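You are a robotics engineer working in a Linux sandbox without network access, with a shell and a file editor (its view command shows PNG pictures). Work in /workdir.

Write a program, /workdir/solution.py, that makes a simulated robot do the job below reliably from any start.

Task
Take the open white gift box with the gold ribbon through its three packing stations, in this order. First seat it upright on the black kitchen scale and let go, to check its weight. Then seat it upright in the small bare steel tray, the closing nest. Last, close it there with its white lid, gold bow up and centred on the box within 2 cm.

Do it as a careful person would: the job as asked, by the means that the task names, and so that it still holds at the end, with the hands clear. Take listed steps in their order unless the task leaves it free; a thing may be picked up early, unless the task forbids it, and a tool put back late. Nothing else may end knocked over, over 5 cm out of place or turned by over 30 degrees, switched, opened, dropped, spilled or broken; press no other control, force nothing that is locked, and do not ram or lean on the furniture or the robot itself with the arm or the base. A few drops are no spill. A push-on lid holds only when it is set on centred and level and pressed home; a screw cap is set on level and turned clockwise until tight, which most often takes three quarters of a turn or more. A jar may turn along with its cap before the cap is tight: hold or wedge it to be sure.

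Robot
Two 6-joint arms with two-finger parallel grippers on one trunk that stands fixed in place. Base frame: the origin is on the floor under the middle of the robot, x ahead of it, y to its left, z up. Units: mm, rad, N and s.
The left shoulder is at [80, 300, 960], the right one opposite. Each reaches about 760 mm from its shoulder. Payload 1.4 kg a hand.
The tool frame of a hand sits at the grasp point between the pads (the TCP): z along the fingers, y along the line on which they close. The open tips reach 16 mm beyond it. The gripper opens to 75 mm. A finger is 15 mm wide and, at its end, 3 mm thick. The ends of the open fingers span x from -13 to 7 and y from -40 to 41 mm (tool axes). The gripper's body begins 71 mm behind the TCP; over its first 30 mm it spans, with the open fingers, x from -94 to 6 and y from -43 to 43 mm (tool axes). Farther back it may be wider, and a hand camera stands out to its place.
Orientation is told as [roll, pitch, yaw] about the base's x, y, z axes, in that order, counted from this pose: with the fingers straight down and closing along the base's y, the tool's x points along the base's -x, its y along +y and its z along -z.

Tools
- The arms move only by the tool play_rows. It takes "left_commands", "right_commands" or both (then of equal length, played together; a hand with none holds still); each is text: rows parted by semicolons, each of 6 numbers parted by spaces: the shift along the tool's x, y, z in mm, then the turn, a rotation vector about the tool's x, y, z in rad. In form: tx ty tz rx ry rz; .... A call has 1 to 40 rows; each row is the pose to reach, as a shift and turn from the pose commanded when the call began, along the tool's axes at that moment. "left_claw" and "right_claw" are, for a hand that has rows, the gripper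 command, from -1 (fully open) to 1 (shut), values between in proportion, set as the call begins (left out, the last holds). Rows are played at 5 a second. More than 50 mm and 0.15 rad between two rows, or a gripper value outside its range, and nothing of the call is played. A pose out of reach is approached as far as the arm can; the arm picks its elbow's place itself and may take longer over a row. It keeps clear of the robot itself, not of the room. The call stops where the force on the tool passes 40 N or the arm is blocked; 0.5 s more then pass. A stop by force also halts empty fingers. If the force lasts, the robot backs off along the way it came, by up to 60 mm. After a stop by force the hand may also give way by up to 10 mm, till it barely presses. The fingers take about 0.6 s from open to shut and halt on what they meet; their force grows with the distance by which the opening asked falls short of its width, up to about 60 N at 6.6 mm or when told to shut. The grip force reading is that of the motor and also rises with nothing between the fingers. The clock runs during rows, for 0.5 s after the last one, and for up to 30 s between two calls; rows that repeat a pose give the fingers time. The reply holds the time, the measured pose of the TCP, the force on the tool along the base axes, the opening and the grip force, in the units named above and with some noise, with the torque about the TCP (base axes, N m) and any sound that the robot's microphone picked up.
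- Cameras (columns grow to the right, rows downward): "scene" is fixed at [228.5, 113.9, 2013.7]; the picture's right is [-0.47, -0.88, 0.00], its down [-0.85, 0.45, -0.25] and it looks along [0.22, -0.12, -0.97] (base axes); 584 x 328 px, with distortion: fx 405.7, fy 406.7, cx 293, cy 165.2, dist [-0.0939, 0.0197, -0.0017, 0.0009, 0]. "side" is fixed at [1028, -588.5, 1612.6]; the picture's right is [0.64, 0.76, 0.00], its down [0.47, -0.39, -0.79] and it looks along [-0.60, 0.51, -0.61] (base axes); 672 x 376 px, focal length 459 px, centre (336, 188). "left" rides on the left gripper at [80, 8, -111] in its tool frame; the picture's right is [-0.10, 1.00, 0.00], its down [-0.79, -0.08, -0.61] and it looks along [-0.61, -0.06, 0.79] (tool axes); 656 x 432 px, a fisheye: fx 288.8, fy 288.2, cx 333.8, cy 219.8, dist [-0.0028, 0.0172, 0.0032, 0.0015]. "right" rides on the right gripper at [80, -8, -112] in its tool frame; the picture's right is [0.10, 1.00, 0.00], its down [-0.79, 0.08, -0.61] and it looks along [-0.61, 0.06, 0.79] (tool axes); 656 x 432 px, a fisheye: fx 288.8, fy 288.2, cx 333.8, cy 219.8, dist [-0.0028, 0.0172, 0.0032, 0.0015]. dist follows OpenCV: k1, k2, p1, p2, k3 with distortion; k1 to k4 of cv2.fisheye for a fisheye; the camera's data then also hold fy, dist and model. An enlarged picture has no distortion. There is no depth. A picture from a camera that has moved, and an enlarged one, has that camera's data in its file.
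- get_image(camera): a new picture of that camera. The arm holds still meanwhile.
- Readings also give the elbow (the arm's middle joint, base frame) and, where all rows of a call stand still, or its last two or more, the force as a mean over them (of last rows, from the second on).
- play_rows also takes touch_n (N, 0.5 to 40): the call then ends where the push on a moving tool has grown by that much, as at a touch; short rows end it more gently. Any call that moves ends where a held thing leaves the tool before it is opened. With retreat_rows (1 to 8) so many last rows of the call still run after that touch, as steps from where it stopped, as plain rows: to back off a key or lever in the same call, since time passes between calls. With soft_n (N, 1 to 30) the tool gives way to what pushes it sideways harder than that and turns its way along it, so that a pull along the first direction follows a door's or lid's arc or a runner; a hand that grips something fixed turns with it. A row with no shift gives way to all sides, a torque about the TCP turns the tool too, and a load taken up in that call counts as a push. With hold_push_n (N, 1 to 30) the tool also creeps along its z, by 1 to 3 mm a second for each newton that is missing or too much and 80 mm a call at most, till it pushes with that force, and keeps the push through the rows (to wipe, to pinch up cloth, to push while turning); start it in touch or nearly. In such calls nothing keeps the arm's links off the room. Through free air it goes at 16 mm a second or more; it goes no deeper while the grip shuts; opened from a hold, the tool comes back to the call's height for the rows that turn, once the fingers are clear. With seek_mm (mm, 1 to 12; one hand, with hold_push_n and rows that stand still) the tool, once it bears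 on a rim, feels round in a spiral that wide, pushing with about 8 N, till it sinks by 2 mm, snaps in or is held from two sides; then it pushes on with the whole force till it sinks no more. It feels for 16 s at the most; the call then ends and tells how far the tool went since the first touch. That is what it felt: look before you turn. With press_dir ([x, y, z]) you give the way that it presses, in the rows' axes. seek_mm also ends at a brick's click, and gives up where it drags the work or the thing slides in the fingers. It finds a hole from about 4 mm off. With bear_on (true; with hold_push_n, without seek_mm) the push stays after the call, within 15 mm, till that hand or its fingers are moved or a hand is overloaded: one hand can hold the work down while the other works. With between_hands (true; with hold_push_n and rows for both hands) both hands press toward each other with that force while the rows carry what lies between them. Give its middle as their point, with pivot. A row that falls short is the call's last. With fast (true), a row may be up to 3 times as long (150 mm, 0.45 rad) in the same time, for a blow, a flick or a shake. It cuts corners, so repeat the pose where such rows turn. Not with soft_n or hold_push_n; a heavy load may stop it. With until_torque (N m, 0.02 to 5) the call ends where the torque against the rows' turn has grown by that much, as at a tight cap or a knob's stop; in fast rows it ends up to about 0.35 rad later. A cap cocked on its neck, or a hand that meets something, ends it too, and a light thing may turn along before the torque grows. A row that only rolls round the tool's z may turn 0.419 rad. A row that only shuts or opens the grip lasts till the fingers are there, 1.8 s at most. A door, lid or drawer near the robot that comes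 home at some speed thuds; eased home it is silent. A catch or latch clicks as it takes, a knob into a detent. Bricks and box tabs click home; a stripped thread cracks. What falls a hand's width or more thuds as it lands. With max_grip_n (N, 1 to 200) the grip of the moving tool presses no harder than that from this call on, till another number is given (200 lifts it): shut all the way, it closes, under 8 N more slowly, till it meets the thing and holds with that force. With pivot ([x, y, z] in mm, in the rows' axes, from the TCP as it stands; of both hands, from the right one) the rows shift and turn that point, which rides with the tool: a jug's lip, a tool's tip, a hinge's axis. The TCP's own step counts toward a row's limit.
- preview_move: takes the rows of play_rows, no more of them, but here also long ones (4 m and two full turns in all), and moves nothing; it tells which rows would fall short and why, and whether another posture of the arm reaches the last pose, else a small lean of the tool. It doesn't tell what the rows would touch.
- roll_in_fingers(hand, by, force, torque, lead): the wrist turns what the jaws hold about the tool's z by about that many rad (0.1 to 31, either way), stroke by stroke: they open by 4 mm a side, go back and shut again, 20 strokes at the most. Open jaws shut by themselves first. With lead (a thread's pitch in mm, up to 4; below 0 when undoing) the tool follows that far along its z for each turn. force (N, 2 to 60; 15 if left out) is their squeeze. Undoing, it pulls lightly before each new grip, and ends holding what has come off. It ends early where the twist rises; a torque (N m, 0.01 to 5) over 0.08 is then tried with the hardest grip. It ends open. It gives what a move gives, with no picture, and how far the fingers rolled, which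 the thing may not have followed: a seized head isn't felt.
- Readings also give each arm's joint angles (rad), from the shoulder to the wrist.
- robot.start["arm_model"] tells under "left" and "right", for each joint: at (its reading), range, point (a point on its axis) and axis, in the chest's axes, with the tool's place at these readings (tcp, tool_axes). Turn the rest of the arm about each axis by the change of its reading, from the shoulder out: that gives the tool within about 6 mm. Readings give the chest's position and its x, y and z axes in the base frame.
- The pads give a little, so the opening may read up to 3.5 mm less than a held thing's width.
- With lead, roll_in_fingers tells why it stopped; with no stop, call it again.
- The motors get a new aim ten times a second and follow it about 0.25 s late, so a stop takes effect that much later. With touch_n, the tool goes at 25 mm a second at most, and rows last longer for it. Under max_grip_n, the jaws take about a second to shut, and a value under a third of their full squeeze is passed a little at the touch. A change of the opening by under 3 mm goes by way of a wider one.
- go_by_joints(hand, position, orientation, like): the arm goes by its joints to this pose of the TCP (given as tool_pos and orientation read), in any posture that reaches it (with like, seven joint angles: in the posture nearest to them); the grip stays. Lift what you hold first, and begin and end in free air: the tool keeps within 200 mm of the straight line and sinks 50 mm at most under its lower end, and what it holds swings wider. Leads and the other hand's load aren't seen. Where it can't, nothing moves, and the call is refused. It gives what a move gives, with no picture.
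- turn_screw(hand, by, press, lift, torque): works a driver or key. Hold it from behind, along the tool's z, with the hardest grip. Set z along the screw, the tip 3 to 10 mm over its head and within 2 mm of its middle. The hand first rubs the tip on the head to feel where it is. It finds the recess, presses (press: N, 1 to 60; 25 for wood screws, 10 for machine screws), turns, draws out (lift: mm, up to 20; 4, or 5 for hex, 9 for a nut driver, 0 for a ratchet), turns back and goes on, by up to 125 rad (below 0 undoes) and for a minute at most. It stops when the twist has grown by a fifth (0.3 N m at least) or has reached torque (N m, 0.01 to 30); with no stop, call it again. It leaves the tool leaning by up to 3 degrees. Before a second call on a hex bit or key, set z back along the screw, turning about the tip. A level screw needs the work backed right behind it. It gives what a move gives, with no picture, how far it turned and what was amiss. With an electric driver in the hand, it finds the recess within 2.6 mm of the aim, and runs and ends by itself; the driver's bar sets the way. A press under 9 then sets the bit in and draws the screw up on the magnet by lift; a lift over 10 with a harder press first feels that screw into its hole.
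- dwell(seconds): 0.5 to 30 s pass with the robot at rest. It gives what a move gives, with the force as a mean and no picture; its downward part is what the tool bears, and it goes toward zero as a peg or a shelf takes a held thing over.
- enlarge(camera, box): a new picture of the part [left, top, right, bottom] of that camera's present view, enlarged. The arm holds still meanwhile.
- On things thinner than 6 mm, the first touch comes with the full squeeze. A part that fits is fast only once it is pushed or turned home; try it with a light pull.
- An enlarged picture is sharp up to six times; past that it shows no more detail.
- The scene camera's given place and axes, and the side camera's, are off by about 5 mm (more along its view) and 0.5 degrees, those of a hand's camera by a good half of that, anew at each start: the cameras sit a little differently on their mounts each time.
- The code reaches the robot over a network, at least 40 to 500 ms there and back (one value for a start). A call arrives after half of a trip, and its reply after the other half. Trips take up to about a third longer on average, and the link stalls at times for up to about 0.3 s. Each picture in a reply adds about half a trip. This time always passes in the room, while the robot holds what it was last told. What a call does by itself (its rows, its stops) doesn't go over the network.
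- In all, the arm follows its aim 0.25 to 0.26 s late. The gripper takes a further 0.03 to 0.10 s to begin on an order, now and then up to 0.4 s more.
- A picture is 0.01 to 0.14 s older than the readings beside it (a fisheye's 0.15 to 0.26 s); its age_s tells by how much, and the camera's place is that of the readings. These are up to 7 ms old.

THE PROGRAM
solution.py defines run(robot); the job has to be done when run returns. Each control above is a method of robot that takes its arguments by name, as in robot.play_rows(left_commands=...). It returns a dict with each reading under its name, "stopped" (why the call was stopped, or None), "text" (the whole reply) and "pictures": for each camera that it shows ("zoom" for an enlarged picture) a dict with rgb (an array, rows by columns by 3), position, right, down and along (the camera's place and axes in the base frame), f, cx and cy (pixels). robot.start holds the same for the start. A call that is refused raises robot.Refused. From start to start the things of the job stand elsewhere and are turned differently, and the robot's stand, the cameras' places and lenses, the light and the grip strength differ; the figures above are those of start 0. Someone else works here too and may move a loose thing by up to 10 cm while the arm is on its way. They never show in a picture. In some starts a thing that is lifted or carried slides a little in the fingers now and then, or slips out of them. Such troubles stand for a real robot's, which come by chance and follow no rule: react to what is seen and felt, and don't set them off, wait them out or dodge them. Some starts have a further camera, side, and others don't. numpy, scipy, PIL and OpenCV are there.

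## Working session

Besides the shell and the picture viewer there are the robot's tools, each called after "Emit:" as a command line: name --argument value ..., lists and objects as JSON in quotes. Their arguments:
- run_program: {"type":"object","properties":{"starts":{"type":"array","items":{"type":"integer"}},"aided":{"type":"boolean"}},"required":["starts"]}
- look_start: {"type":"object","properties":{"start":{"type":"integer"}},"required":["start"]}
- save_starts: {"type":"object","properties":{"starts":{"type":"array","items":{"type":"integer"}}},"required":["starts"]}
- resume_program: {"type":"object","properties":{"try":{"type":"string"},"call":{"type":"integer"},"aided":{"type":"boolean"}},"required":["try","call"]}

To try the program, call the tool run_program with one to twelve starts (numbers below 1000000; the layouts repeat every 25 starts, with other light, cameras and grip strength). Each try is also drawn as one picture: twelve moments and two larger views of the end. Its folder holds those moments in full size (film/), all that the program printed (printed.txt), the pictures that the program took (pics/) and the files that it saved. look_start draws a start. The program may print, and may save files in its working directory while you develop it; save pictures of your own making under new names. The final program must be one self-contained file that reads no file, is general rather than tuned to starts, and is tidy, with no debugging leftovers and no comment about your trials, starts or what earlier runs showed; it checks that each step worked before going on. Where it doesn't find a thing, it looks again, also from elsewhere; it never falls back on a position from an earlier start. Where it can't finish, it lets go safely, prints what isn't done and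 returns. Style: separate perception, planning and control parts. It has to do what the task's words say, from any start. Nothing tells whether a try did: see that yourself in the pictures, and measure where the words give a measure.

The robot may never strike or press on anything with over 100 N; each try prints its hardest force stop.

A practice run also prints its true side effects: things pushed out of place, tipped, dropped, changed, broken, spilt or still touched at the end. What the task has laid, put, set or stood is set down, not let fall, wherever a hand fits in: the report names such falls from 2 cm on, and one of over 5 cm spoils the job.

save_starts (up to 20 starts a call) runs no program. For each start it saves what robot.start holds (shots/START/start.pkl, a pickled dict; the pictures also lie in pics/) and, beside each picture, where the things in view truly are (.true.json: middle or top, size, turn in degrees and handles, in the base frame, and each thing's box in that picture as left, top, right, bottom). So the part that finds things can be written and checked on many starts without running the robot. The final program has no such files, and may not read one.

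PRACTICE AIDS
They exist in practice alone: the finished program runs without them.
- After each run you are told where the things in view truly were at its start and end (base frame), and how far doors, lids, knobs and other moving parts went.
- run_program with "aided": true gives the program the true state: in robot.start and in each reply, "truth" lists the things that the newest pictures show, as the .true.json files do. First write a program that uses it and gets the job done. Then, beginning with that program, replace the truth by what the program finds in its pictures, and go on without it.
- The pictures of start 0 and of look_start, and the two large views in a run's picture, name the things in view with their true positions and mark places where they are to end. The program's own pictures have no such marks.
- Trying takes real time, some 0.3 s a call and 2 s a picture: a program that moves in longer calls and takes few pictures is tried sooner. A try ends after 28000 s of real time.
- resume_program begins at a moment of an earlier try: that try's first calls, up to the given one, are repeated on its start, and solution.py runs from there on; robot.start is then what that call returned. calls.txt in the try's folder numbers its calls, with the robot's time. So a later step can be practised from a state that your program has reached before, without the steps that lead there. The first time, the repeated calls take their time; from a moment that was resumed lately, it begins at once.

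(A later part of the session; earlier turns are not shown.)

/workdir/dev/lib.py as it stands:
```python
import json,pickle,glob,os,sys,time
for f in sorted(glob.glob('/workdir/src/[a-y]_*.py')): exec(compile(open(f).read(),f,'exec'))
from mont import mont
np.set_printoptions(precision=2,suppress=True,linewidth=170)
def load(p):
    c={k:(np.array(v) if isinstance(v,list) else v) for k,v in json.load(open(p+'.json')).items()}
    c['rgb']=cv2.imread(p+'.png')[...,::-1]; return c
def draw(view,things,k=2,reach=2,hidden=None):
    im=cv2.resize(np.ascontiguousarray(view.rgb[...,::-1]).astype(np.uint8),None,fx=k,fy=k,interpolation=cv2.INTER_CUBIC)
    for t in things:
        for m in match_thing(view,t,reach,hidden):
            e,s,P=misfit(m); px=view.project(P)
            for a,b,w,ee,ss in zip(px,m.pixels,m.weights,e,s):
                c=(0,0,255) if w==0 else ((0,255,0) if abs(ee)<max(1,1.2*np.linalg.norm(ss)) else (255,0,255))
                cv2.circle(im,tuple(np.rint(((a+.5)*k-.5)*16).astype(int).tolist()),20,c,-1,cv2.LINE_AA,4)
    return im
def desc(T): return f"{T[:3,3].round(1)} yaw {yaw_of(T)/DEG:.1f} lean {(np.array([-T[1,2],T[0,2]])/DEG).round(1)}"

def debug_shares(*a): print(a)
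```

```bash
cd /workdir; cat src/g_*.py src/h_job.py
```

```text
# ================================================================ control

OPEN, AJAR, SHUT = -1.0, -0.3, 1.0
MOST_ROWS, MOST_SHORTFALL, HOPELESS_MARGIN = 40, 35.0, -0.24
RUN_UP, WIND_UP = 26.0, np.array([0.016, 0.0, 0.02, 0.02, 0.035, 0.025])


class Arm:
    """One arm. Its readings are corrected by what the cameras last showed of its true pose."""

    def __init__(self, robot, side):
        self.robot, self.side = robot, side
        self.chain = Chain(robot.start, side)
        self.shift, self.twist = np.zeros(3), np.eye(3)
        self.claw = OPEN
        self.read(robot.start)
        self.command = self.reading
        self.mount = inverse(self.reading) @ camera_pose(robot.start['pictures'][side])

    def read(self, reply):
        angles = Rotation.from_euler('xyz', reply[f'{self.side}_orientation'])
        self.reading = pose(angles.as_matrix() @ FINGERS_DOWN, reply[f'{self.side}_tool_pos'])
        self.angles = np.array(reply[f'{self.side}_joint angles'])[JOINTS]
        self.opening = reply[f'{self.side}_width']
        self.solids = self.find_solids()

    def corrected(self, reading):
        return pose(reading[:3, :3] @ self.twist, reading[:3, 3] + self.shift)

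    def as_read(self, tool):
        return pose(tool[:3, :3] @ self.twist.T, tool[:3, 3] - self.shift)

    @property
    def tool(self):
        return self.corrected(self.reading)

    def learn(self, tool):
        """Take tool as the true pose that goes with the present reading."""
        self.shift = tool[:3, 3] - self.reading[:3, 3]
        self.twist = self.reading[:3, :3].T @ tool[:3, :3]
        self.solids = self.find_solids()

    def find_solids(self):
        return hand_solids(self.tool) + finger_solids(self.tool, self.opening) \
            + [s._replace(frame=shifted(s.frame, self.shift))
               for s in self.chain.link_solids(self.angles)]

    def margins(self, routes):
        """The tightest margin of reach along each of several equally long lists of tool poses."""
        commands = [self.as_read(tool) for route in routes for tool in route]
        return self.chain.solve(commands)[1].reshape(len(routes), -1).min(axis=1)

    def can_carry(self, route, least_margin):
        """Whether the arm reaches the key poses of a transfer, those on the way if need be drawn in."""
        passing = self.chain.within_reach([self.as_read(tool) for tool in route[EXACT_POSES:]])[1]
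        return min(passing, self.margins([route[:EXACT_POSES]])[0]) > least_margin

    def steadied(self, tool):
        return self.corrected(self.chain.higher(self.as_read(tool), 0))

    def play(self, commands, **options):
        """Command the poses, one row each. Tells whether the arm could reach them all."""
        commands, margin = self.chain.within_reach(commands)
        if margin < HOPELESS_MARGIN:
            raise Trouble(f'the {self.side} arm would not reach its goal')
        commands = self.chain.slowed(self.command, commands)
        for first in range(0, len(commands), MOST_ROWS):
            batch = commands[first:first + MOST_ROWS]
            steps = [inverse(self.command) @ command for command in batch]
            rows = ';'.join(' '.join(f'{v:.4f}' for v in (*step[:3, 3], *turn_vector(step[:3, :3])))
                            for step in steps)
            try:
                reply = self.robot.play_rows(**{f'{self.side}_commands': rows,
                                                f'{self.side}_claw': self.claw}, **options)
            except self.robot.Refused as refusal:
                raise Trouble(f'a move of the {self.side} arm was refused: {refusal}') from None
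            self.read(reply)
            short = 'out of reach' in reply['text']
            self.command = self.reading if short or reply['stopped'] else batch[-1]
            debug_play(self)
            if reply['stopped']:
                raise Trouble(f'the {self.side} arm was stopped: {reply["stopped"]}')
            if short:
                if np.linalg.norm(difference(commands[-1], self.reading)[:3]) > MOST_SHORTFALL:
                    raise Trouble(f'the {self.side} arm cannot reach its goal')
                return False
        return True

    def glide(self, commands, speed):
        """Command straight lines through the poses, at speed (mm/s) with soft starts and stops."""
        rows, start = [], self.command
        for end in commands:
            step = difference(end, start)
            length = max(np.linalg.norm(step[:3]), 260 * np.linalg.norm(step[3:]))
            count = int(np.ceil(length * 5 / speed + 0.01))
            share = np.linspace(0, 1, count + 1)[1:]
            rows += [nudged(start, step * s) for s in share - 0.04 * np.sin(2 * np.pi * share)]
            start = end
        return self.play(rows)

    def move(self, *tools, speed=90):
        self.glide([self.as_read(tool) for tool in tools], speed)

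    def follow(self, tools):
        """Pass through the tool poses, one row each, keeping whatever lag the joints have."""
        lag = difference(self.command, self.reading)
        self.play([nudged(self.as_read(tool), lag) for tool in tools])

    def rise(self, distance):
        """Go up until the reading has risen by the distance."""
        goal_z = self.reading[2, 3] + distance
        for _ in range(3):
            left = goal_z - self.reading[2, 3]
            if left > 4:
                self.glide([self.chain.higher(self.command, left + 6)], 60)

    def hoist(self, *tools, speed):
        """Move, aiming higher by as much as the arm hangs below its command now."""
        sag = max(self.command[2, 3] - self.reading[2, 3], 0)
        self.glide([self.chain.higher(self.as_read(tool), sag) for tool in tools], speed)

    def settle(self, tool):
        """Work against the joints' friction until the reading is close to the tool pose."""
        goal = self.as_read(tool)
        for _ in range(6):
            step = difference(goal, self.reading)
            command = nudged(self.command, step)
            close = np.abs(step[:3]).max() < 1.5 and np.linalg.norm(step[3:]) < 1 * DEG
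            if close or np.linalg.norm(difference(command, goal)[:3]) > 24:
                break
            self.glide([command], 40)

    def relax(self):
        """Stop pressing: command the pose that the arm has."""
        self.glide([self.reading], 30)

    def grip(self, claw, rows, **options):
        self.claw = claw
        self.play([self.command] * rows, **options)

    def rest(self):
        """Rise clear of the things, then draw in; by the joints if the straight way fails."""
        goal = self.chain.rest_pose()
        if np.linalg.norm(difference(goal, self.reading)[:3]) < 20:
            return
        try:
            if self.reading[2, 3] < goal[2, 3] - 10:
                self.glide([self.chain.raised(self.reading, goal[2, 3])], 120)
            self.glide([goal], 150)
        except Trouble:
            if self.reading[2, 3] < BENCH_Z + 110:
                raise
            self.swing(goal)

    def swing(self, goal):
        orientation = Rotation.from_matrix(goal[:3, :3] @ FINGERS_DOWN).as_euler('xyz')
        try:
            self.read(self.robot.go_by_joints(hand=self.side, position=goal[:3, 3].tolist(),
                                              orientation=orientation.tolist()))
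        except self.robot.Refused as refusal:
            raise Trouble(f'the {self.side} arm cannot draw in: {refusal}') from None
        self.command = self.reading


class Easing:
    """Moves of an arm down a line onto much the same pose, each from the same side in every joint.

    Friction then leaves much the same lag each time, so the mean lag so far is allowed for."""

    def __init__(self, arm, line):
        self.arm, self.line, self.sides, self.lags = arm, line, None, []

    def go(self, tool):
        arm, chain = self.arm, self.arm.chain
        lag = np.mean(self.lags[-4:], axis=0) if self.lags else np.r_[-UP * 8, 0, 0, 0]
        command = nudged(arm.as_read(tool), -lag)
        high = chain.toward(command, self.line * RUN_UP, STEADY_ELBOW)
        low_angles, high_angles = chain.solve([command, high])[0]
        travel = high_angles - low_angles
        if self.sides is None:
            self.sides = np.where(travel > 0.002, 1, -1)
        extra = self.sides * np.maximum(WIND_UP - np.abs(travel), 0)
        plain, wound = chain.forward(np.array([high_angles, high_angles + extra]))[0]
        if arm.glide([wound @ inverse(plain) @ high, command], 45):
            self.lags.append(difference(arm.reading, arm.command))
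        else:
            arm.glide([command], 45)


# ================================================================ the job

# ahead: the seat's offset along the base's x; variants: the slides and twists that the thing may
# have on it; clear: the height above the seat at which the thing clears the base's top; aim and fair:
# the misplacement (along and across the base) allowed before lowering and at the end.
Station = namedtuple('Station', 'thing base ahead variants clear aim fair words')
WEIGH = Station('box', 'scale', PAN_AHEAD, [(0, twist) for twist in (0, 15, -15, 30, -30)],
                0.0, (3.5, 3.0), (12, 12), 'weigh the box on the scale')
NEST = Station('box', 'tray', 0.0, [(slide, 0) for slide in (0, 7, -7, 14, -14)],
               TRAY_RIM - TRAY_FLOOR, (5.0, 1.5), (14, 3.8), 'seat the box in the tray')
CLOSE = Station('lid', 'box', 0.0, [(0, 0)],
                LID_OVERLAP + 2 * LID_HALF * HOOK_LEAN, (1.6, 1.6), (7, 7), 'close the box with its lid')

HELD_OPENING = {'box': (1.2, 6.0), 'lid': (6.0, 40.0)}
GRIP_FORCE = 40
TRAVEL_GAP, HOVER_GAP = 34.0, 8.0
HOOKS = ((1, 1), (1, 1), (0.6, 0.6), (1, -1), (-1, 1), (0.75, 0.75))
RELAY_TWISTS = (0, 15, -15, 30, -30, 45)
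MOST_TROUBLES = 12


def straight_seat(world, station):
    return world[station.base].pose @ upright(station.ahead, 0, SUPPORTS[station.thing][station.base], 0)


def seat_of(world, station, like=None):
    """The thing's seated pose on its base: the allowed one nearest to like, or to its own pose."""
    like = world[station.thing].pose if like is None else like
    seats = [seat for variant in station.variants
             for seat in seat_poses(straight_seat(world, station), variant)]
    return min(seats, key=lambda seat: BOX_HALF * abs(wrap(yaw_of(seat) - yaw_of(like)))
               + np.linalg.norm(seat[:2, 3] - like[:2, 3]))


def misplacement(world, station, goal):
    """How far the corners of the thing's foot lie off the goal, along and across the base."""
    corners = [BOX_HALF * (SIDES[k] + SIDES[k - 1]) for k in range(4)]
    off = carry_points(world[station.thing].pose, corners) - carry_points(goal, corners)
    return np.abs(off @ world[station.base].pose[:3, :2]).max(axis=0)


def is_seated(world, station, most_tilt=LEVEL, leeway=0):
    frame, seat = world[station.thing].pose, seat_of(world, station)
    return np.all(misplacement(world, station, seat) - leeway < station.fair) \
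        and frame[2, 3] - seat[2, 3] < 7 and tilt_of(frame) < most_tilt


def plans_between(world, name, start, goal, variants, clear=0.0):
    """Plans to move a thing to a goal, passing over the scale and at least clear above the goal."""
    others = world.solids(but=[name])
    lowest = max(start[2, 3], goal[2, 3] + clear, BENCH_Z + SCALE_TOP) + TRAVEL_GAP
    lift_z = travel_height(name, start, goal, lowest, others)
    return plan_moves(world.arms.values(), name, start, goal, variants, lift_z, others)


def plans_to_seat(world, station, start):
    return plans_between(world, station.thing, start, straight_seat(world, station),
                         station.variants, station.clear)


def plan_relay(world, station):
    """A plan to stand a thing where it first stood, turned so that it can go on to its seat, or None."""
    name, options = station.thing, []
    for place in [world.homes[name][0] @ turned(twist) for twist in RELAY_TWISTS]:
        there = plans_between(world, name, world[name].pose, place, [(0, 0)])
        onward = plans_to_seat(world, station, place)
        if there and onward and clearance(world.solids(but=[name]), thing_solids(name, place)) > 15:
            options.append((min(there[0].margin, onward[0].margin, 0.25), there[0]))
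    return max(options, key=lambda option: option[0])[1] if options else None


class Watcher:
    """An arm whose camera watches a station from the side, out of the way of the busy solids."""

    def __init__(self, world, station, arm, busy):
        self.world, self.station, self.arm = world, station, arm
        seat = straight_seat(world, station)
        self.lookout = plan_lookout(arm.chain, arm.mount, np.r_[seat[:2, 3], BENCH_Z + 65], busy,
                                    world.solids() + thing_solids(station.thing, seat),
                                    world.scene.pose[:3, 3])

    def post(self):
        self.arm.move(self.lookout, speed=150)
        self.arm.grip(OPEN, 2)
        if not self.world.orient(self.arm):
            raise Trouble(f'the {self.arm.side} hand does not see the things where they were')

    def watch(self, guess, reach_mm, may_be_hidden=False):
        name, base = self.station.thing, self.station.base
        thing_seen, base_seen = self.world.track(name, guess, base, self.arm, reach_mm)
        if not base_seen:
            raise Trouble(f'the {base} is not where it was')
        if not thing_seen and not may_be_hidden:
            raise Trouble(f'the {name} is not where it should be')


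class Handling:
    """One arm picks a thing up, by a plan, and stands it down again."""

    def __init__(self, world, name, plan):
        self.world, self.name, self.plan = world, name, plan
        self.holder, self.grasp = plan.arm, plan.grasp
        self.origin = world[name].pose @ plan.skew
        self.reaching = False

    def run(self):
        try:
            self.pick()
            self.stand(self.plan.goal)
        finally:
            self.let_go()

    def held_pose(self):
        return self.holder.tool @ inverse(self.grasp)

    def way(self, start, end):
        """Tool poses that carry the thing at its travel height from over start to end."""
        start = lifted(start, self.plan.lift_z)
        return [frame @ self.grasp for frame in (start, *between(start, end, 3))]

    def holds(self):
        low, high = HELD_OPENING[self.name]
        return self.holder.claw == SHUT and low < self.holder.opening < high

    def check_grip(self):
        if not self.holds():
            raise Trouble(f'the {self.name} is not in the fingers')

    def check_sight(self, doubt=None):
        if not self.world.sight(self.holder, self.name, doubt):
            raise Trouble(f'the {self.holder.side} hand does not see the {self.name} where it was')
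        if doubt and self.world.has_moved(self.name):
            raise Trouble(f'the {self.name} has been moved')

    def check_reach(self, start):
        route = key_poses(start, self.plan.goal, self.plan.corner, self.plan.lift_z, self.grasp)
        if not self.holder.can_carry(route, -0.1):
            raise Trouble(f'with this grip the goal of the {self.name} is out of reach')

    def pick(self):
        """Close in on the thing in three stages, looking after each, and grip it."""
        world, arm = self.world, self.holder
        far = backed(self.origin @ self.grasp, 110, 25)
        arm.move(arm.chain.raised(far, BENCH_Z + 190), far, speed=130)
        self.check_sight()
        self.origin = world[self.name].pose @ self.plan.skew
        self.check_reach(self.origin)
        goal = self.origin @ self.grasp
        self.reaching = True
        arm.hoist(backed(goal, 55, 10), speed=80)
        self.check_sight((5, 1.5 * DEG))
        arm.hoist(shifted(goal, UP * 2), speed=50)
        self.check_sight((3, 1 * DEG))
        arm.settle(goal)
        debug('at grasp', self)
        self.grasp = inverse(self.origin) @ arm.tool
        arm.grip(SHUT, 7, max_grip_n=GRIP_FORCE)
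        debug('gripped', self)
        self.check_grip()

    def stand(self, place):
        """Stand the held thing at a free place, or else as far as it got."""
        arm = self.holder
        with suppress(Trouble):
            arm.rise(self.plan.lift_z - self.held_pose()[2, 3])
            arm.hoist(*self.way(self.held_pose(), lifted(place, self.plan.lift_z)), speed=70)
        if self.holds():
            foot = self.held_pose()[:3, 3]
            down = shifted(arm.tool, UP * (self.world.floor_under(self.name, foot) - 3 - foot[2]))
            arm.move(down, speed=40)
            arm.settle(down)
            self.world[self.name].expect(self.held_pose())

    def let_go(self):
        arm = self.holder
        if arm.claw == SHUT:
            with suppress(Trouble):
                arm.relax()
            arm.grip(AJAR, 5)
            arm.claw = OPEN
        if self.reaching:
            away = difference(backed(arm.tool, 50, 30), arm.tool)[:3]
            arm.glide([arm.chain.toward(arm.reading, away)], 60)
        arm.rest()


class Transfer(Handling):
    """One thing taken to its seat: one arm carries it while the other watches."""

    def __init__(self, world, station, plan):
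        super().__init__(world, station.thing, plan)
        self.station, self.corner = station, plan.corner
        other_arm = next(arm for arm in world.arms.values() if arm is not self.holder)
        self.watcher = Watcher(world, station, other_arm, self.swept_solids())
        self.easing = Easing(self.holder, difference(self.above(station.clear + 1),
                                                     self.above(station.clear))[:3])

    def run(self):
        try:
            self.watcher.post()
            self.pick()
            self.carry()
            self.set_down()
        except Trouble:
            self.put_back()
            raise
        finally:
            self.let_go()
        self.watcher.watch(self.world[self.name].pose, 8)
        debug('done', self)
        if not is_seated(self.world, self.station):
            raise Trouble(f'the {self.name} does not sit right on the {self.station.base}')

    def above(self, height):
        return over_seat(seat_of(self.world, self.station, self.plan.goal), self.corner, height)

    def height(self):
        return self.world[self.name].pose[2, 3] - self.above(0)[2, 3]

    def entry(self):
        return self.above(self.plan.lift_z - self.above(0)[2, 3])

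    def swept_solids(self):
        chain = self.holder.chain
        tools = self.way(self.origin, self.entry()) + [backed(self.origin @ self.grasp, 110, 25)]
        return [solid for tool, angles in zip(tools, chain.solve(tools)[0])
                for solid in hand_solids(tool) + chain.link_solids(angles)]

    def deviation(self):
        """How far the thing is off its way down: sideways at its corners, and in lean."""
        goal = self.above(self.height())
        lean = tilt_of(inverse(goal) @ self.world[self.name].pose)
        return misplacement(self.world, self.station, goal), lean

    def watch_held(self, reach_mm, may_be_hidden=False):
        """See where the held thing is, and from that how it now sits in the fingers."""
        self.check_grip()
        self.watcher.watch(self.held_pose(), reach_mm, may_be_hidden)
        self.grasp = inverse(self.world[self.name].pose) @ self.holder.tool
        debug('watch', self)

    def carry(self):
        """Lift the thing, see how it hangs, and take it to a place high over its seat."""
        self.holder.rise(self.plan.lift_z - self.origin[2, 3] + 100 * np.sin(tilt_of(self.origin)))
        self.watch_held(14, may_be_hidden=True)
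        if self.station is CLOSE and not is_seated(self.world, NEST, leeway=1.5):
            raise Trouble('the box is no longer seated in the tray')
        self.check_reach(self.held_pose())
        self.holder.hoist(*self.way(self.held_pose(), self.entry()), speed=80)
        self.check_grip()
        self.easing.go(self.holder.steadied(self.above(self.station.clear + TRAVEL_GAP - 10) @ self.grasp))
        self.watch_held(14)

    def align(self):
        """Bring the thing onto its way down, just clear of the base; each try widens the aim a little."""
        for tries in range(10):
            off, lean = self.deviation()
            low = self.height() < self.station.clear + HOVER_GAP + 8
            if low and max(*(off / self.station.aim), lean / (1.2 * DEG)) < 1 + 0.1 * tries:
                return
            gap = HOVER_GAP + 6 * (off.max() > 7 or lean > 3 * DEG)
            self.easing.go(self.above(self.station.clear + gap) @ self.grasp)
            self.watch_held(6)
        raise Trouble(f'the {self.name} cannot be lined up with the {self.station.base}')

    def descend(self, aim):
        before = self.height()
        heights = np.linspace(before, aim, int(abs(before - aim) / 3) + 2)[1:]
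        self.holder.follow([self.above(height) @ self.grasp for height in heights])
        self.watch_held(6)

    def lower(self, slack):
        """Lower the thing past the base's rim, then onto its seat. Tells whether it got there."""
        past_rim = self.station.clear / 3 + 1
        if self.height() > past_rim + 8:
            self.descend(past_rim)
        if self.station is CLOSE and self.height() > past_rim + 6:
            return False
        for _ in range(2):
            self.descend(-5)
            if self.height() < slack:
                return is_seated(self.world, self.station, most_tilt=3 * DEG)
            if self.station is NEST and self.height() < self.station.clear + 3:
                break
        return False

    def set_down(self):
        """Line up and lower; a thing that catches on the rim is lifted and tried a little differently."""
        hover = self.station.clear + HOVER_GAP
        for tries, hook in enumerate(HOOKS):
            self.corner = self.plan.corner * (*hook, 0)
            if min(hook) < 0 and self.holder.margins([[self.above(hover) @ self.grasp]])[0] < 0.03:
                self.corner = self.plan.corner
            if tries:
                self.holder.rise(hover - self.height())
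                self.watch_held(10)
                self.easing.go(self.above(hover + 3) @ self.grasp)
                self.watch_held(8)
            self.align()
            if self.lower(slack=5 + tries):
                return
        raise Trouble(f'the {self.name} does not go down onto the {self.station.base}')

    def put_back(self):
        """Stand a thing that is still in the fingers where it last stood freely."""
        if not self.holds():
            return
        home = self.world.homes[self.name][-1]
        if self.name == 'box' and self.world.base_under('box', home[:3, 3]) == 'scale':
            home = seat_of(self.world, WEIGH, home)
        places = quarter_turns(home)
        margins = self.holder.margins([[lifted(place, self.plan.lift_z) @ self.grasp] for place in places])
        turns = [abs(wrap(yaw_of(place) - yaw_of(self.origin))) for place in places]
        self.stand(places[np.argmax(np.minimum(margins, 0) - 0.05 * np.array(turns))])


class Job:
    def __init__(self, robot):
        self.arms = {side: Arm(robot, side) for side in ('left', 'right')}
        self.world = World(robot, self.arms)
        self.other_cameras = [name for name in robot.start['pictures'] if name == 'side']
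        self.undone = [WEIGH, NEST, CLOSE]

    def rest(self):
        for arm in self.arms.values():
            arm.rest()

    def find(self, name):
        """Look for a thing from above, and failing that from the side and with each hand."""
        world = self.world
        if world.look_for(name) or any(world.look_for(name, world.picture(camera))
                                       for camera in self.other_cameras):
            return
        for arm in self.arms.values():
            for tool in arm.chain.search_poses():
                arm.move(tool, speed=150)
                view = world.picture(arm.side)
                arm.rest()
                if world.look_for(name, view):
                    return
        raise Trouble(f'the {name} is not to be seen')

    def survey(self):
        for name in ('scale', 'tray', 'box', 'lid'):
            self.find(name)
        self.world.calibrate()

    def box_is_covered(self):
        return self.world['lid'].pose[2, 3] > BENCH_Z + BOX_HEIGHT / 2

    def look_again(self, station):
        """Bring the bench up to date for a station; a box under its lid keeps its last place."""
        self.find(station.thing)
        if not (station is CLOSE and self.box_is_covered()):
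            self.find(station.base)
        for name in KINDS:
            if name not in (station.thing, station.base):
                self.world.look_for(name)

    def inspect(self, station):
        """Look from the side at a thing that seems to be seated already."""
        for arm, other in (self.arms.values(), reversed(self.arms.values())):
            watcher = Watcher(self.world, station, arm, other.solids)
            if watcher.lookout is not None:
                watcher.post()
                watcher.watch(self.world[station.thing].pose, 10)
                arm.rest()
                return

    def is_done(self, station):
        """Whether the thing is seated; under its lid, the box's own place is known less closely."""
        return is_seated(self.world, station) \
            and (station is not CLOSE or is_seated(self.world, NEST, leeway=5))

    def bring(self, station):
        """Take the thing to its seat; if no arm can, to a place from where one can."""
        world, name = self.world, station.thing
        plans = plans_to_seat(world, station, world[name].pose)
        for plan in plans:
            transfer = Transfer(world, station, plan)
            if transfer.watcher.lookout is not None:
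                transfer.run()
                return
        relay = None if plans else plan_relay(world, station)
        if relay is not None:
            Handling(world, name, relay).run()
        raise Trouble(f'neither arm can take the {name} straight to the {station.base}')

    def advance(self):
        station = self.undone[0]
        self.look_again(station)
        if station is CLOSE and not is_seated(self.world, NEST) and not self.box_is_covered():
            self.undone.insert(0, NEST)
            raise Trouble('the box is no longer seated in the tray')
        if self.is_done(station):
            self.inspect(station)
        if not self.is_done(station):
            self.bring(station)
        self.rest()
        if self.is_done(station):
            self.undone.pop(0)
        else:
            raise Trouble('the closed box does not sit right in the tray')

    def run(self):
        troubles = 0
        while self.undone and troubles < MOST_TROUBLES:
            try:
                self.rest()
                if not self.world.calibrated:
                    self.survey()
                self.advance()
            except Trouble as trouble:
                troubles += 1
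                print(f'Trouble: {trouble}.')
                debug_say(trouble)
        if self.undone:
            print('Not done: ' + '; '.join(station.words for station in self.undone) + '.')


def run(robot):
    Job(robot).run()
```

```bash
cd /workdir; cat src/a_head.py src/f_plan.py
```

```text
"""Pack a gift box: weigh it on the scale, seat it in the steel tray, close it with its lid.

Parts: geometry, perception (models of the things fitted to picture edges), planning (grasps
and look-outs that the arms reach), control (closed-loop arm moves) and the job itself.
Units are mm, rad and N; a pose is a 4 x 4 matrix in the base frame.
"""
from collections import namedtuple
from contextlib import suppress
from copy import copy
from itertools import product

import cv2
import numpy as np
from scipy.spatial.transform import Rotation

DEG = np.pi / 180
UP = np.array([0.0, 0.0, 1.0])

# The bench and the things on it. A thing's origin is the middle of its foot.
BENCH_Z = 910.0
BENCH_AREA = ((330.0, 800.0), (-680.0, 680.0))
BOX_HALF, BOX_FOOT_HALF, BOX_HEIGHT, BOX_WALL = 65.2, 64.5, 97.0, 2.6
LID_HALF, LID_SKIRT, LID_CORNER, RIBBON_HALF = 69.5, 27.4, 6.0, 9.0
BOW_TURN, BOW_TOP = 7 * DEG, 52.0
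LID_OVERLAP = 26.0
TRAY_HALF, TRAY_RIM, TRAY_FLOOR = (99.7, 69.8), 10.5, 4.0
SCALE_HALF, SCALE_TOP, SCALE_ROUNDING, PAN_AHEAD = (109.8, 84.8), 18.0, 3.0, 18.0


# ================================================================ geometry

def pose(rotation=np.eye(3), position=(0, 0, 0)):
    result = np.eye(4)
    result[:3, :3], result[:3, 3] = rotation, position
    return result


def turn(vector):
    return Rotation.from_rotvec(vector).as_matrix()


def turn_vector(rotation):
    return Rotation.from_matrix(rotation).as_rotvec()


def inverse(frame):
    return pose(frame[:3, :3].T, -frame[:3, :3].T @ frame[:3, 3])


def carry_points(frame, points):
    return np.asarray(points, float) @ frame[:3, :3].T + frame[:3, 3]


def upright(x, y, z, yaw):
    return pose(turn(UP * yaw), (x, y, z))


def shifted(frame, shift):
    return pose(frame[:3, :3], frame[:3, 3] + shift)


def nudged(frame, step):
    """The frame shifted by step[:3] and turned about its own origin by step[3:] (base axes)."""
    return pose(turn(step[3:]) @ frame[:3, :3], frame[:3, 3] + step[:3])


def difference(goal, frame):
    """The step that nudges frame to goal."""
    return np.r_[goal[:3, 3] - frame[:3, 3], turn_vector(goal[:3, :3] @ frame[:3, :3].T)]


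def yaw_of(frame):
    return np.arctan2(frame[1, 0], frame[0, 0])


def tilt_of(frame):
    return np.arccos(np.clip(frame[2, 2], -1, 1))


def wrap(angle, period=2 * np.pi):
    return (angle + period / 2) % period - period / 2


def unit(vectors):
    return vectors / np.maximum(np.linalg.norm(vectors, axis=-1, keepdims=True), 1e-9)


# ================================================================ planning

FINGERS_DOWN = np.diag([-1.0, 1.0, -1.0])
JOINTS = [0, 1, 3, 4, 5, 6]
STRETCHED_ELBOW, STEADY_ELBOW, ELBOW_CREEP = 0.3, 0.6, 0.008
EXACT_POSES = 3
BOX_GRIP_DEPTH = 30.0
BOW_SKEWS = (0, 12, -12, 22, -22, 32, -32, 42, -42)
HOOK_LEAN, HOOK_SLOPE, HOOK_PUSH = 4 * DEG, 0.5, 2.0


def tool_pose(position, heading, tilt):
    """Fingers tilted forward from straight down, toward heading, closing level."""
    return pose(turn(UP * heading) @ turn((0, -tilt, 0)) @ FINGERS_DOWN, position)


def backed(tool, distance, rise=0.0):
    return shifted(tool, -tool[:3, 2] * distance + UP * rise)


def between(start, end, count):
    step = difference(end, start)
    return [nudged(start, step * share) for share in np.linspace(0, 1, count + 1)[1:]]


class Chain:
    """The kinematics of one arm, for many poses at once."""

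    def __init__(self, start, side):
        model = start['arm_model'][side]
        chest = pose(np.array(start['chest axes']).T, start['chest position'])
        self.zero = np.array(model['at'])[JOINTS]
        self.limits = np.array(model['range'])[JOINTS]
        self.limits[2, 0] = STRETCHED_ELBOW
        self.points = carry_points(chest, np.array(model['point'])[JOINTS])
        self.axes = unit(np.array(model['axis'])[JOINTS] @ chest[:3, :3].T)
        axes = Rotation.from_matrix(np.array(model['tool_axes']).T).as_matrix()
        self.tool = chest @ pose(axes, model['tcp'])
        self.span = np.linalg.norm(np.diff(self.points[1:4], axis=0), axis=1).sum() - 3

    def bearing(self, positions):
        away = np.asarray(positions) - self.points[0]
        return np.arctan2(away[..., 1], away[..., 0])

    def forward(self, angles):
        """Tool poses, and each joint's place and axis, for rows of joint angles."""
        frames, places, axes = np.tile(np.eye(4), (len(angles), 1, 1)), [], []
        for point, axis, change in zip(self.points, self.axes, (angles - self.zero).T):
            places.append(frames[:, :3, :3] @ point + frames[:, :3, 3])
            axes.append(frames[:, :3, :3] @ axis)
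            joint = np.tile(np.eye(4), (len(angles), 1, 1))
            joint[:, :3, :3] = turn(change[:, None] * axis)
            joint[:, :3, 3] = point - joint[:, :3, :3] @ point
            frames = frames @ joint
        return frames @ self.tool, np.stack(places, axis=1), np.stack(axes, axis=1)

    def solve(self, goals):
        """Joint angles for tool poses, and each one's margin (below 0: out of reach).

        The margin is the least of the angles left to the joints' limits and the dm left to stretch;
        for a pose that is missed it falls further with the miss."""
        goals = np.asarray(goals)
        angles = np.tile([0, 0.3, 1.5, 0.8, np.pi / 2, 0], (len(goals), 1))
        angles[:, 0] = self.bearing(goals[:, :3, 3]) * self.axes[0, 2]
        for _ in range(25):
            tools, places, axes = self.forward(angles)
            twist = turn_vector(goals[:, :3, :3] @ tools[:, :3, :3].transpose(0, 2, 1))
            error = np.c_[goals[:, :3, 3] - tools[:, :3, 3], 200 * twist]
            slopes = np.dstack([np.cross(axes, tools[:, None, :3, 3] - places), 200 * axes])
            steps = np.linalg.solve(slopes @ slopes.transpose(0, 2, 1) + 50 * np.eye(6),
                                    slopes @ error[..., None])[..., 0]
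            angles += steps * 0.4 / np.maximum(np.abs(steps).max(axis=1, keepdims=True), 0.4)
            angles = np.clip(angles, self.limits[:, 0] - 0.15, self.limits[:, 1] + 0.15)
        margins = np.minimum(angles - self.limits[:, 0], self.limits[:, 1] - angles).min(axis=1)
        margins = np.minimum(margins, (self.span - np.linalg.norm(places[:, 3] - places[:, 1], axis=1)) / 100)
        miss = np.linalg.norm(error, axis=1)
        return angles, np.where(miss < 1, margins, np.minimum(margins, 0) - miss / 100)

    def elbows(self, tools):
        """The elbow's bend for each pose, as far as it is so slight that the hand gets unsteady."""
        return np.minimum(self.solve(tools)[0][:, 2], STEADY_ELBOW)

    def toward(self, tool, shift, least_elbow=STRETCHED_ELBOW):
        """The tool shifted by as much of shift as the arm can reach."""
        options = [shifted(tool, shift * share) for share in np.linspace(0, 1, 7)]
        angles, margins = self.solve(options)
        return options[max(np.flatnonzero((margins > 0) & (angles[:, 2] > least_elbow)), default=0)]

    def drawn_in(self, tool, most):
        """The tool pose, drawn ever farther toward the shoulder."""
        outward = turn(UP * self.bearing(tool[:3, 3]))[:, 0]
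        return [shifted(tool, -outward * pull) for pull in range(0, most + 1, 3)]

    def higher(self, tool, rise):
        """The tool raised as far as the arm can, drawn in where the elbow would get unsteady."""
        options = self.drawn_in(shifted(tool, UP * rise), 36)
        return self.toward(tool, difference(options[np.argmax(self.elbows(options))], tool)[:3])

    def within_reach(self, tools):
        """The tool poses, drawn toward the shoulder where a little of that helps, and the least margin."""
        options = [self.drawn_in(tool, 24) for tool in tools]
        margins = self.solve(np.concatenate(options))[1].reshape(len(tools), -1)
        choices = np.argmax(margins > -0.02, axis=1)
        return [row[k] for row, k in zip(options, choices)], margins[np.arange(len(tools)), choices].min()

    def slowed(self, start, tools):
        """The way through the tool poses, in finer steps near full stretch, where a quick hand strays."""
        counts = np.abs(np.diff(self.elbows([start, *tools]))) // ELBOW_CREEP + 1
        return [step for before, after, count in zip([start, *tools], tools, counts)
                for step in between(before, after, int(count))]

    def link_solids(self, angles):
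        places = self.forward(np.array([angles]))[1][0]
        return [link_solid(places[a], places[b], radius)
                for a, b, radius in ((1, 2, 40), (2, 3, 38), (3, 4, 38), (4, 5, 34))]

    def raised(self, tool, z):
        """The tool at least at height z, tilted forward as far as the arm needs to get there."""
        high = shifted(tool, UP * max(z - tool[2, 3], 0))
        across = turn(UP * self.bearing(tool[:3, 3]))[:, 1]
        options = [nudged(high, np.r_[0, 0, 0, -across * tilt * DEG]) for tilt in range(0, 41, 5)]
        return options[np.argmax(np.minimum(self.solve(options)[1], 0.12))]

    def rest_pose(self):
        """Drawn in and turned outward, clear of the bench and of the view from above."""
        heading = np.sign(self.points[0, 1]) * 35 * DEG
        position = self.points[0] + 210 * turn(UP * heading)[:, 0]
        return tool_pose((*position[:2], BENCH_Z + 180), heading, 25 * DEG)

    def search_poses(self):
        """Raised poses whose camera looks over this arm's side of the bench and over its middle."""
        headings = np.sign(self.points[0, 1]) * np.array([15, -35]) * DEG
        return [tool_pose((*(self.points[0] + 290 * turn(UP * heading)[:, 0])[:2], BENCH_Z + 250),
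                          heading, 35 * DEG) for heading in headings]


# A way to move a thing: the arm that does it, the tool's pose in the thing's frame, the turn that
# the closing fingers give the thing, its goal, the corner that goes down first, and the height at
# which its foot travels.
Plan = namedtuple('Plan', 'arm grasp skew goal corner lift_z margin merit')


def box_grasps():
    """Pinches on the middle of a wall, the fingers leaning along it and clear of the next wall."""
    for tilt in np.arange(35, 61, 5) * DEG:
        depth = min(BOX_GRIP_DEPTH, BOX_HALF / np.tan(tilt) - 7 / np.sin(tilt) - 10)
        for out in SIDES:
            spot = out * (BOX_HALF - BOX_WALL / 2) + UP * (BOX_HEIGHT - depth)
            for heading in np.arctan2(out[1], out[0]) + np.array([-90, 90]) * DEG:
                yield tool_pose(spot, heading, tilt)


def bow_grasps():
    """Pinches across the bow's knot, with the fingertips just clear of the lid."""
    for tilt in np.arange(25, 56, 5) * DEG:
        tips_below = 16 * np.cos(tilt) + 7 * np.sin(tilt)
        for heading in (BOW_TURN, BOW_TURN + np.pi):
            spot = UP * (LID_SKIRT + 2 + tips_below) - turn(UP * heading)[:, 0] * 5
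            yield tool_pose(spot, heading, tilt)


def turned(degrees):
    return upright(0, 0, 0, degrees * DEG)


def quarter_turns(frame):
    return [frame @ turned(90 * k) for k in range(4)]


def seat_poses(seat, variant):
    """The poses of a square thing on a seat, in a variant: slid along it (mm) and twisted (degrees)."""
    slide, twist = variant
    return quarter_turns(seat @ upright(slide, 0, 0, twist * DEG))


def lifted(frame, z):
    return upright(*frame[:2, 3], z, yaw_of(frame))


def travel_height(name, start, goal, lowest, obstacles):
    """The least height for the thing's foot, from lowest up, that clears the things on its way."""
    goal = min(quarter_turns(goal), key=lambda frame: abs(wrap(yaw_of(frame) - yaw_of(start))))
    for z in lowest + np.arange(0, 150, 15):
        way = between(lifted(start, z), lifted(goal, z), 6)
        if clearance([s for frame in way for s in thing_solids(name, frame)], obstacles) > 20:
            break
    return z


def leading_corner(name, seat, shoulder):
    """The lid goes down with the corner nearest to the shoulder first; the box goes down level."""
    return np.sign(carry_points(inverse(seat), shoulder)) * (1, 1, 0) * (name == 'lid')


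def over_seat(seat, corner, height):
    """A thing's pose on its way down, at a height above its seat.

    The leading corner dips outside the box's rim and drifts inward, so that the two sides of the
    skirt next to it catch the box and centre it. Once all four sides overlap, the lid levels out."""
    caught = LID_OVERLAP - 2
    share = ramp(height, 6, caught)
    drift = HOOK_SLOPE * (max(height, caught) - LID_OVERLAP) - HOOK_PUSH
    return seat @ pose(turn(np.cross(UP, corner) * HOOK_LEAN * share), corner * drift * share + UP * height)


def key_poses(start, goal, corner, lift_z, grasp):
    """Tool poses of a transfer: first EXACT_POSES that must be met, then those passed on the way."""
    frames = (start, goal, shifted(goal, UP * 20),
              lifted(start, lift_z), over_seat(goal, corner, lift_z - goal[2, 3]))
    return [frame @ grasp for frame in frames] + [backed(end @ grasp, 70) for end in (start, goal)]


def plan_transfer(arm, name, place, skew, goals, lift_z, obstacles):
    """The arm's best plan to reach a thing at its place and take it to one of the goals, or None."""
    def faces_away(tool):
        heading = np.arctan2(tool[1, 2], tool[0, 2])
        return abs(wrap(heading - arm.chain.bearing(tool[:3, 3]))) < 85 * DEG and abs(heading) < 105 * DEG

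    start, ways, routes = place @ skew, [], []
    for grasp in box_grasps() if name == 'box' else bow_grasps():
        for goal in goals:
            if faces_away(start @ grasp) and faces_away(goal @ grasp):
                corner = leading_corner(name, goal, arm.chain.points[0])
                ways.append((grasp, skew, goal, corner, lift_z))
                routes.append(key_poses(start, goal, corner, lift_z, grasp))
    options = []
    for way, route, margin in zip(ways, routes, arm.margins(routes) if routes else []):
        tilt, swing = np.arccos(-way[0][2, 2]), np.linalg.norm(difference(way[2], start)[3:])
        merit = min(margin, 0.42) - 0.5 * abs(tilt - 43 * DEG) - 0.03 * swing
        if margin > -0.35:
            options.append((Plan(arm, *way, margin, merit), route))
    for plan, route in sorted(options, key=lambda option: -option[0].merit):
        hand = [solid for tool in route for solid in hand_solids(tool)]
        if arm.can_carry(route, -0.03) and clearance(hand, obstacles + [BENCH_SOLID]) > 12:
            return plan
    return None


def plan_moves(arms, name, start, seat, variants, lift_z, obstacles):
    """Plans for a transfer, best first.

    Where reach is short, the bow is gripped askew, or the thing is set down in another of the variants."""
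    plans = []
    for skew, variant, arm in product(BOW_SKEWS if name == 'lid' else (0,), variants, arms):
        plan = plan_transfer(arm, name, start, turned(skew), seat_poses(seat, variant), lift_z, obstacles)
        if plan is not None:
            oddness = np.abs((skew, *variant)).sum()
            plans.append((round(max(0.2 - plan.margin, 0) * 20), oddness, -plan.merit, plan))
    return [ranked[-1] for ranked in sorted(plans, key=lambda ranked: ranked[:3])]


def plan_lookout(chain, mount, spot, busy, obstacles, scene_eye):
    """A tool pose whose camera sees the spot from the side, out of the busy arm's way."""
    ring = np.array([spot + 95 * turn(UP * a)[:, 0] + UP * z
                     for a in np.arange(12) * 30 * DEG for z in (-50, 50)])
    options = []
    for bearing in np.arange(-180, 180, 12) * DEG:
        for distance in (300, 340, 390, 440, 500, 560):
            eye = spot - turn(UP * bearing)[:, 0] * distance
            eye[2] = BENCH_Z + 205
            for glance in (-20 * DEG, 0, 20 * DEG):
                tool = tool_pose((0, 0, 0), bearing + glance, 48 * DEG)
                tool[:3, 3] = eye - tool[:3, :3] @ mount[:3, 3]
                if tool[0, 3] < spot[0] + 20 and eye[0] > 200:
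                    options.append((tool, eye, distance / 500 + abs(glance) / 4))
    best, best_cost = None, np.inf
    for (tool, eye, cost), angles, margin in zip(options, *chain.solve([o[0] for o in options])):
        cost += max(0.3 - margin, 0)
        if margin < 0.1 or cost > best_cost:
            continue
        solids = hand_solids(tool) + finger_solids(tool, 75) + chain.link_solids(angles)
        cost += behind(busy, eye, ring, 5).mean() + 2 * behind(solids, scene_eye, ring, 10).mean()
        if cost < best_cost and clearance(solids, obstacles) > 40:
            gap = clearance(solids, busy)
            cost += max(110 - gap, 0) / 200
            if gap > 55 and cost < best_cost:
                best, best_cost = tool, cost
    return best
```

```bash
cd /workdir; ls runs | tail -5; ls runs/037* | head -30; for d in runs/037*; do echo $d; done; ls dev
```

```text
037_start307
037_start308
037_start309
037_start310
037_start311
runs/037_start300:
calls.txt
film
film.png
pics
printed.txt
solution.py

runs/037_start301:
calls.txt
film
film.png
pics
printed.txt
solution.py

runs/037_start302:
calls.txt
film
film.png
pics
printed.txt
solution.py

runs/037_start303:
calls.txt
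film
film.png
pics
printed.txt
runs/037_start300
runs/037_start301
runs/037_start302
runs/037_start303
runs/037_start304
runs/037_start305
runs/037_start306
runs/037_start307
runs/037_start308
runs/037_start309
runs/037_start310
runs/037_start311
assemble.py
build.sh
kin.py
lags.py
lib.py
meas.py
mont.py
overview.py
probe_base.py
replay.py
show.sh
t1.py
t10.py
t11.py
t12.py
t13.py
t14.py
t15.py
t16.py
t17.py
t18.py
t19.py
t2.py
t20.py
t21.py
t22.py
t23.py
t24.py
t3.py
t4.py
t5.py
t6.py
t7.py
t8.py
t9.py
weighed.py
x_track.py
z_debug.py
z_exp.py
```

```bash
cd /workdir; for s in 302 304 309 311; do echo == $s; cat runs/037_start$s/printed.txt; wc -l runs/037_start$s/calls.txt; done; head -30 runs/037_start304/calls.txt | cut -c1-200; cat dev/replay.py; cat dev/z_debug.py
```

```text
== 302
Trouble: the box has been moved.
Trouble: with this grip the goal of the lid is out of reach.
Trouble: with this grip the goal of the lid is out of reach.
217 runs/037_start302/calls.txt
== 304
Trouble: with this grip the goal of the lid is out of reach.
168 runs/037_start304/calls.txt
== 309
Trouble: the left hand does not see the box where it was.
Trouble: with this grip the goal of the lid is out of reach.
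208 runs/037_start309/calls.txt
== 311
Trouble: the left arm would not reach its goal.
207 runs/037_start311/calls.txt
1 1.9 s play_rows
2 3.7 s play_rows
3 5.4 s play_rows
4 7.2 s play_rows
5 7.3 s get_image
6 9.2 s enlarge
7 9.4 s get_image
8 11.3 s enlarge
9 11.5 s get_image
10 13.6 s enlarge
11 13.8 s get_image
12 16.7 s enlarge
13 17.2 s enlarge
14 17.4 s enlarge
15 17.6 s enlarge
16 17.9 s enlarge
17 22.0 s play_rows
18 23.0 s play_rows
19 23.1 s get_image
20 26.4 s play_rows
21 26.5 s get_image
22 28.2 s play_rows
23 28.3 s get_image
24 28.5 s enlarge
25 30.6 s play_rows
26 30.7 s get_image
27 30.9 s enlarge
28 31.7 s play_rows
29 36.0 s play_rows
30 37.7 s play_rows
from lib import *
def pics(run):
    """call number -> picture, in the order taken"""
    fs=sorted(f[:-4] for f in glob.glob(run+'/pics/*.png') if not os.path.basename(f).startswith('000'))
    ns=[int(l.split()[0]) for l in open(run+'/calls.txt') if l.split()[-1] in('get_image','enlarge')]
    return dict(zip(ns,fs))
def wire(im,view,solids,k=1,col=(0,255,255)):
    for s in solids:
        s=Solid(*s)
        C=np.stack(np.meshgrid(*[(0,1)]*3,indexing='ij'),-1).reshape(-1,3)
        for a in range(8):
            for b in range(a):
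                if np.abs(C[a]-C[b]).sum()==1:
                    t=np.linspace(0,1,8)[:,None]
                    P=view.project(carry_points(s.frame,s.low+(C[a]*(1-t)+C[b]*t)*(s.high-s.low)))
                    if P.min()>-5e3 and P.max()<5e3: cv2.polylines(im,[np.rint((P+.5)*k-.5).astype(np.int32)],False,col,1,cv2.LINE_AA)
    return im
if __name__=='__main__':
    run=sys.argv[1]; F=pickle.load(open(run+'/fits.pkl','rb')); P=pics(run); ims=[]
    for n in map(int,sys.argv[2:]):
        f=[f for f in F if any(p[0]==n for p in f['pairs'])][-1]; p=[p for p in f['pairs'] if p[0]==n][0]
        pic=load(P[n]); v=View(pic,Body(f['after'][p[1]][0]))
        im=cv2.resize((255*(pic['rgb'][...,::-1]/255)**0.6).astype(np.uint8),None,fx=1.5,fy=1.5,interpolation=cv2.INTER_CUBIC)
        ims.append(wire(im,v,f['arms'],1.5))
    mont(ims,2,'v/m.png')


# ---------------------------------------------------------------- development wrapper
import os as _os, pickle as _pickle, time as _time, traceback as _tb
np.set_printoptions(precision=2, suppress=True, linewidth=200)
_LOG = open('debug.txt', 'w'); _STATE = {'n': 0, 'last': {}, 'truth': {}, 'fits': [], 'plays': [], 'tracks': []}
_TN = {'box': 'gift box', 'lid': 'box lid', 'tray': 'drip tray', 'scale': 'kitchen scale'}
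def _say(*a):
    print(f"[{_STATE['n']}]", *a, file=_LOG); _LOG.flush()
def _desc(T): return f"{T[:3,3].round(1)} y{yaw_of(T)/DEG:.1f} l{(np.array([-T[1,2],T[0,2]])/DEG).round(1)}"
def debug(tag, tr):
    arm, name = tr.holder, tr.name
    L = _STATE['last']; t = _STATE['truth'].get(_TN[name]); d = difference(arm.reading, arm.command)
    _say(tag, name, _desc(tr.world[name].pose), *(('off', tr.deviation()[0].round(1), 'h', round(tr.height(), 1)) if hasattr(tr, 'station') else ('relay',)), _STATE.pop('shares', ''),
         '| T', (t['centre'], t['yaw'], t['tilt'], t['foot_top_z'][0]) if t else None,
         '| lag', d[:3].round(1), 'w', arm.opening, 'g', tr.grasp[:3, 3].round(0), round(np.arccos(-tr.grasp[2, 2]) / DEG, 1))
def debug_shares(shares, n): _STATE['shares'] = f'{np.round(shares, 2)}x{n}'
def debug_moved(name, hits): _say('moved?', name, len(hits), round(float(np.mean(hits)), 2) if hits else None)
def debug_say(t): _say('TROUBLE', t, _STATE.pop('shares', ''))
def debug_play(arm): _STATE['plays'].append((_STATE['n'], arm.side, arm.command.copy(), arm.reading.copy(), arm.angles.copy(), _STATE['last'].get(arm.side + '_contact_force')))
class _Proxy:
    def __init__(s, r): s._r = r; s.start = r.start; s.Refused = r.Refused
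    def __getattr__(s, n):
        f = getattr(s._r, n)
        def g(**k):
            _STATE['n'] += 1
            r = f(**k)
            _STATE.setdefault('calls', []).append((_STATE['n'], n, k, {a: b for a, b in r.items() if a != 'pictures'}))
            if 'time' in r: _STATE['last'] = r
            for t in r.get('truth') or []:
                if 'centre' in t: _STATE['truth'][t['name']] = t
            if r.get('stopped'): _say('STOPPED', r['stopped'])
            extra = [l for l in r['text'].split('\n') if n == 'play_rows' and not l.startswith(('left_', 'right_', 'time', 'chest', 'left joints', 'right joints'))]
            if extra and not r.get('stopped'): _say('TEXT', extra)
            return r
        return g
_fit0 = World.fit
def _draw(view, things, hidden):
    im = np.ascontiguousarray(view.rgb[..., ::-1]).astype(np.uint8)
    for t in things:
        for m in match_thing(view, t, 2, hidden):
            e, s, P = misfit(m)
            for a, w, ee, ss in zip(view.project(P), m.weights, e, s):
                c = (0, 0, 255) if w == 0 else ((0, 200, 0) if abs(ee) < max(1, 1.2 * np.linalg.norm(ss)) else (255, 0, 255))
                cv2.circle(im, tuple(np.rint(a * 16).astype(int).tolist()), 16, c, -1, cv2.LINE_AA, 4)
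    return im
_view0 = View.__init__
def _view1(s, picture, camera):
    _view0(s, picture, camera); s.n = _STATE['n']
View.__init__ = _view1
def _fit1(s, pairs, reach, *a, **k):
    bodies = {id(b): b for v, t in pairs for b in (v.camera, t)}
    before = {i: (b.pose.copy(), b.guess.copy(), b.doubt.copy()) for i, b in bodies.items()}
    known = {n: t.pose.copy() for n, t in s.things.items()}
    r = _fit0(s, pairs, reach, *a, **k)
    _STATE['fits'].append(dict(pairs=[(v.n, id(v.camera), id(t), t.edges.__name__) for v, t in pairs], before=before,
        after={i: (b.pose.copy(), None) for i, b in bodies.items()}, reach=reach, known=known, result=r,
        arms=[tuple(x) for a_ in s.arms.values() for x in a_.solids]))
    if _STATE.get('quiet'):
        _STATE['views'].update({v.n: v for v, t in pairs if v.free.all()}); return r
    for v in {id(v): v for v, t in pairs}.values():
        cv2.imwrite(f'fit_{v.n:03d}.jpg', _draw(v, [t for w, t in pairs if w is v], s.hidden), [1, 88])
    return r
World.fit = _fit1
_sight0 = World.sight
def _sight1(s, arm, name, *a, **k):
    n0 = len(_STATE['fits']); r = _sight0(s, arm, name, *a, **k)
    _say('sight', arm.side, name, r, 'tries', len(_STATE['fits']) - n0, _STATE.pop('shares', [np.round(f['result'][0], 2) for f in _STATE['fits'][n0:]]), 'shift', arm.shift.round(1), 'twist', (turn_vector(arm.twist) / DEG).round(1))
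    return r
World.sight = _sight1
_orient0 = World.orient
def _orient1(s, arm):
    n0 = len(_STATE['fits']); r = _orient0(s, arm)
    _say('orient', arm.side, r, 'tries', len(_STATE['fits']) - n0, _STATE.pop('shares', ''), 'shift', arm.shift.round(1), 'twist', (turn_vector(arm.twist) / DEG).round(1))
    return r
World.orient = _orient1
_examine0 = World.examine
def _examine1(s, name, guess, *a, **k):
    n0 = len(_STATE['fits']); r = _examine0(s, name, guess, *a, **k)
    _say('confirm', name, r.share > 0.8, round(float(r.share), 2), 'fits', (len(_STATE['fits']) - n0) // 2, _desc(r.frame))
    return r
World.examine = _examine1
_track0 = World.track
def _track1(s, name, guess, base, watcher, reach):
    n0 = len(_STATE['fits']); known = {n: t.pose.copy() for n, t in s.things.items()}; cam = watcher.tool @ watcher.mount
    _STATE['quiet'] = True; _STATE['views'] = {}
    r = _track0(s, name, guess, base, watcher, reach)
    _STATE['quiet'] = False; del _STATE['fits'][n0:]
    _STATE['tracks'].append(dict(n=_STATE['n'], name=name, base=base, scene=s.scene.pose, camera=cam, guess=guess, under=known[base], reach=reach, known=known,
        arms=[tuple(x) for a_ in s.arms.values() for x in a_.solids], old=(s[name].pose, s[base].pose, None), truth=dict(_STATE['truth']), seen=r))
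    for v in _STATE['views'].values():
        if v.camera is not s.scene: v.camera.expect(watcher.tool @ watcher.mount)
        cv2.imwrite(f'fit_{v.n:03d}.jpg', _draw(v, [s[name], s[base]], s.hidden), [1, 88])
    return r
World.track = _track1
_run0 = run
def run(robot):
    t0 = _time.time()
    try: _run0(_Proxy(robot))
    except Exception:
        _say(_tb.format_exc()); print(_tb.format_exc()[-600:])
    _say('real time', round(_time.time() - t0))
    _pickle.dump(_STATE.get('calls'), open('calls.pkl', 'wb'))
    _pickle.dump(_STATE['fits'], open('fits.pkl', 'wb')); _pickle.dump(_STATE['plays'], open('plays.pkl', 'wb')); _pickle.dump(_STATE['tracks'], open('tracks.pkl', 'wb'))
```

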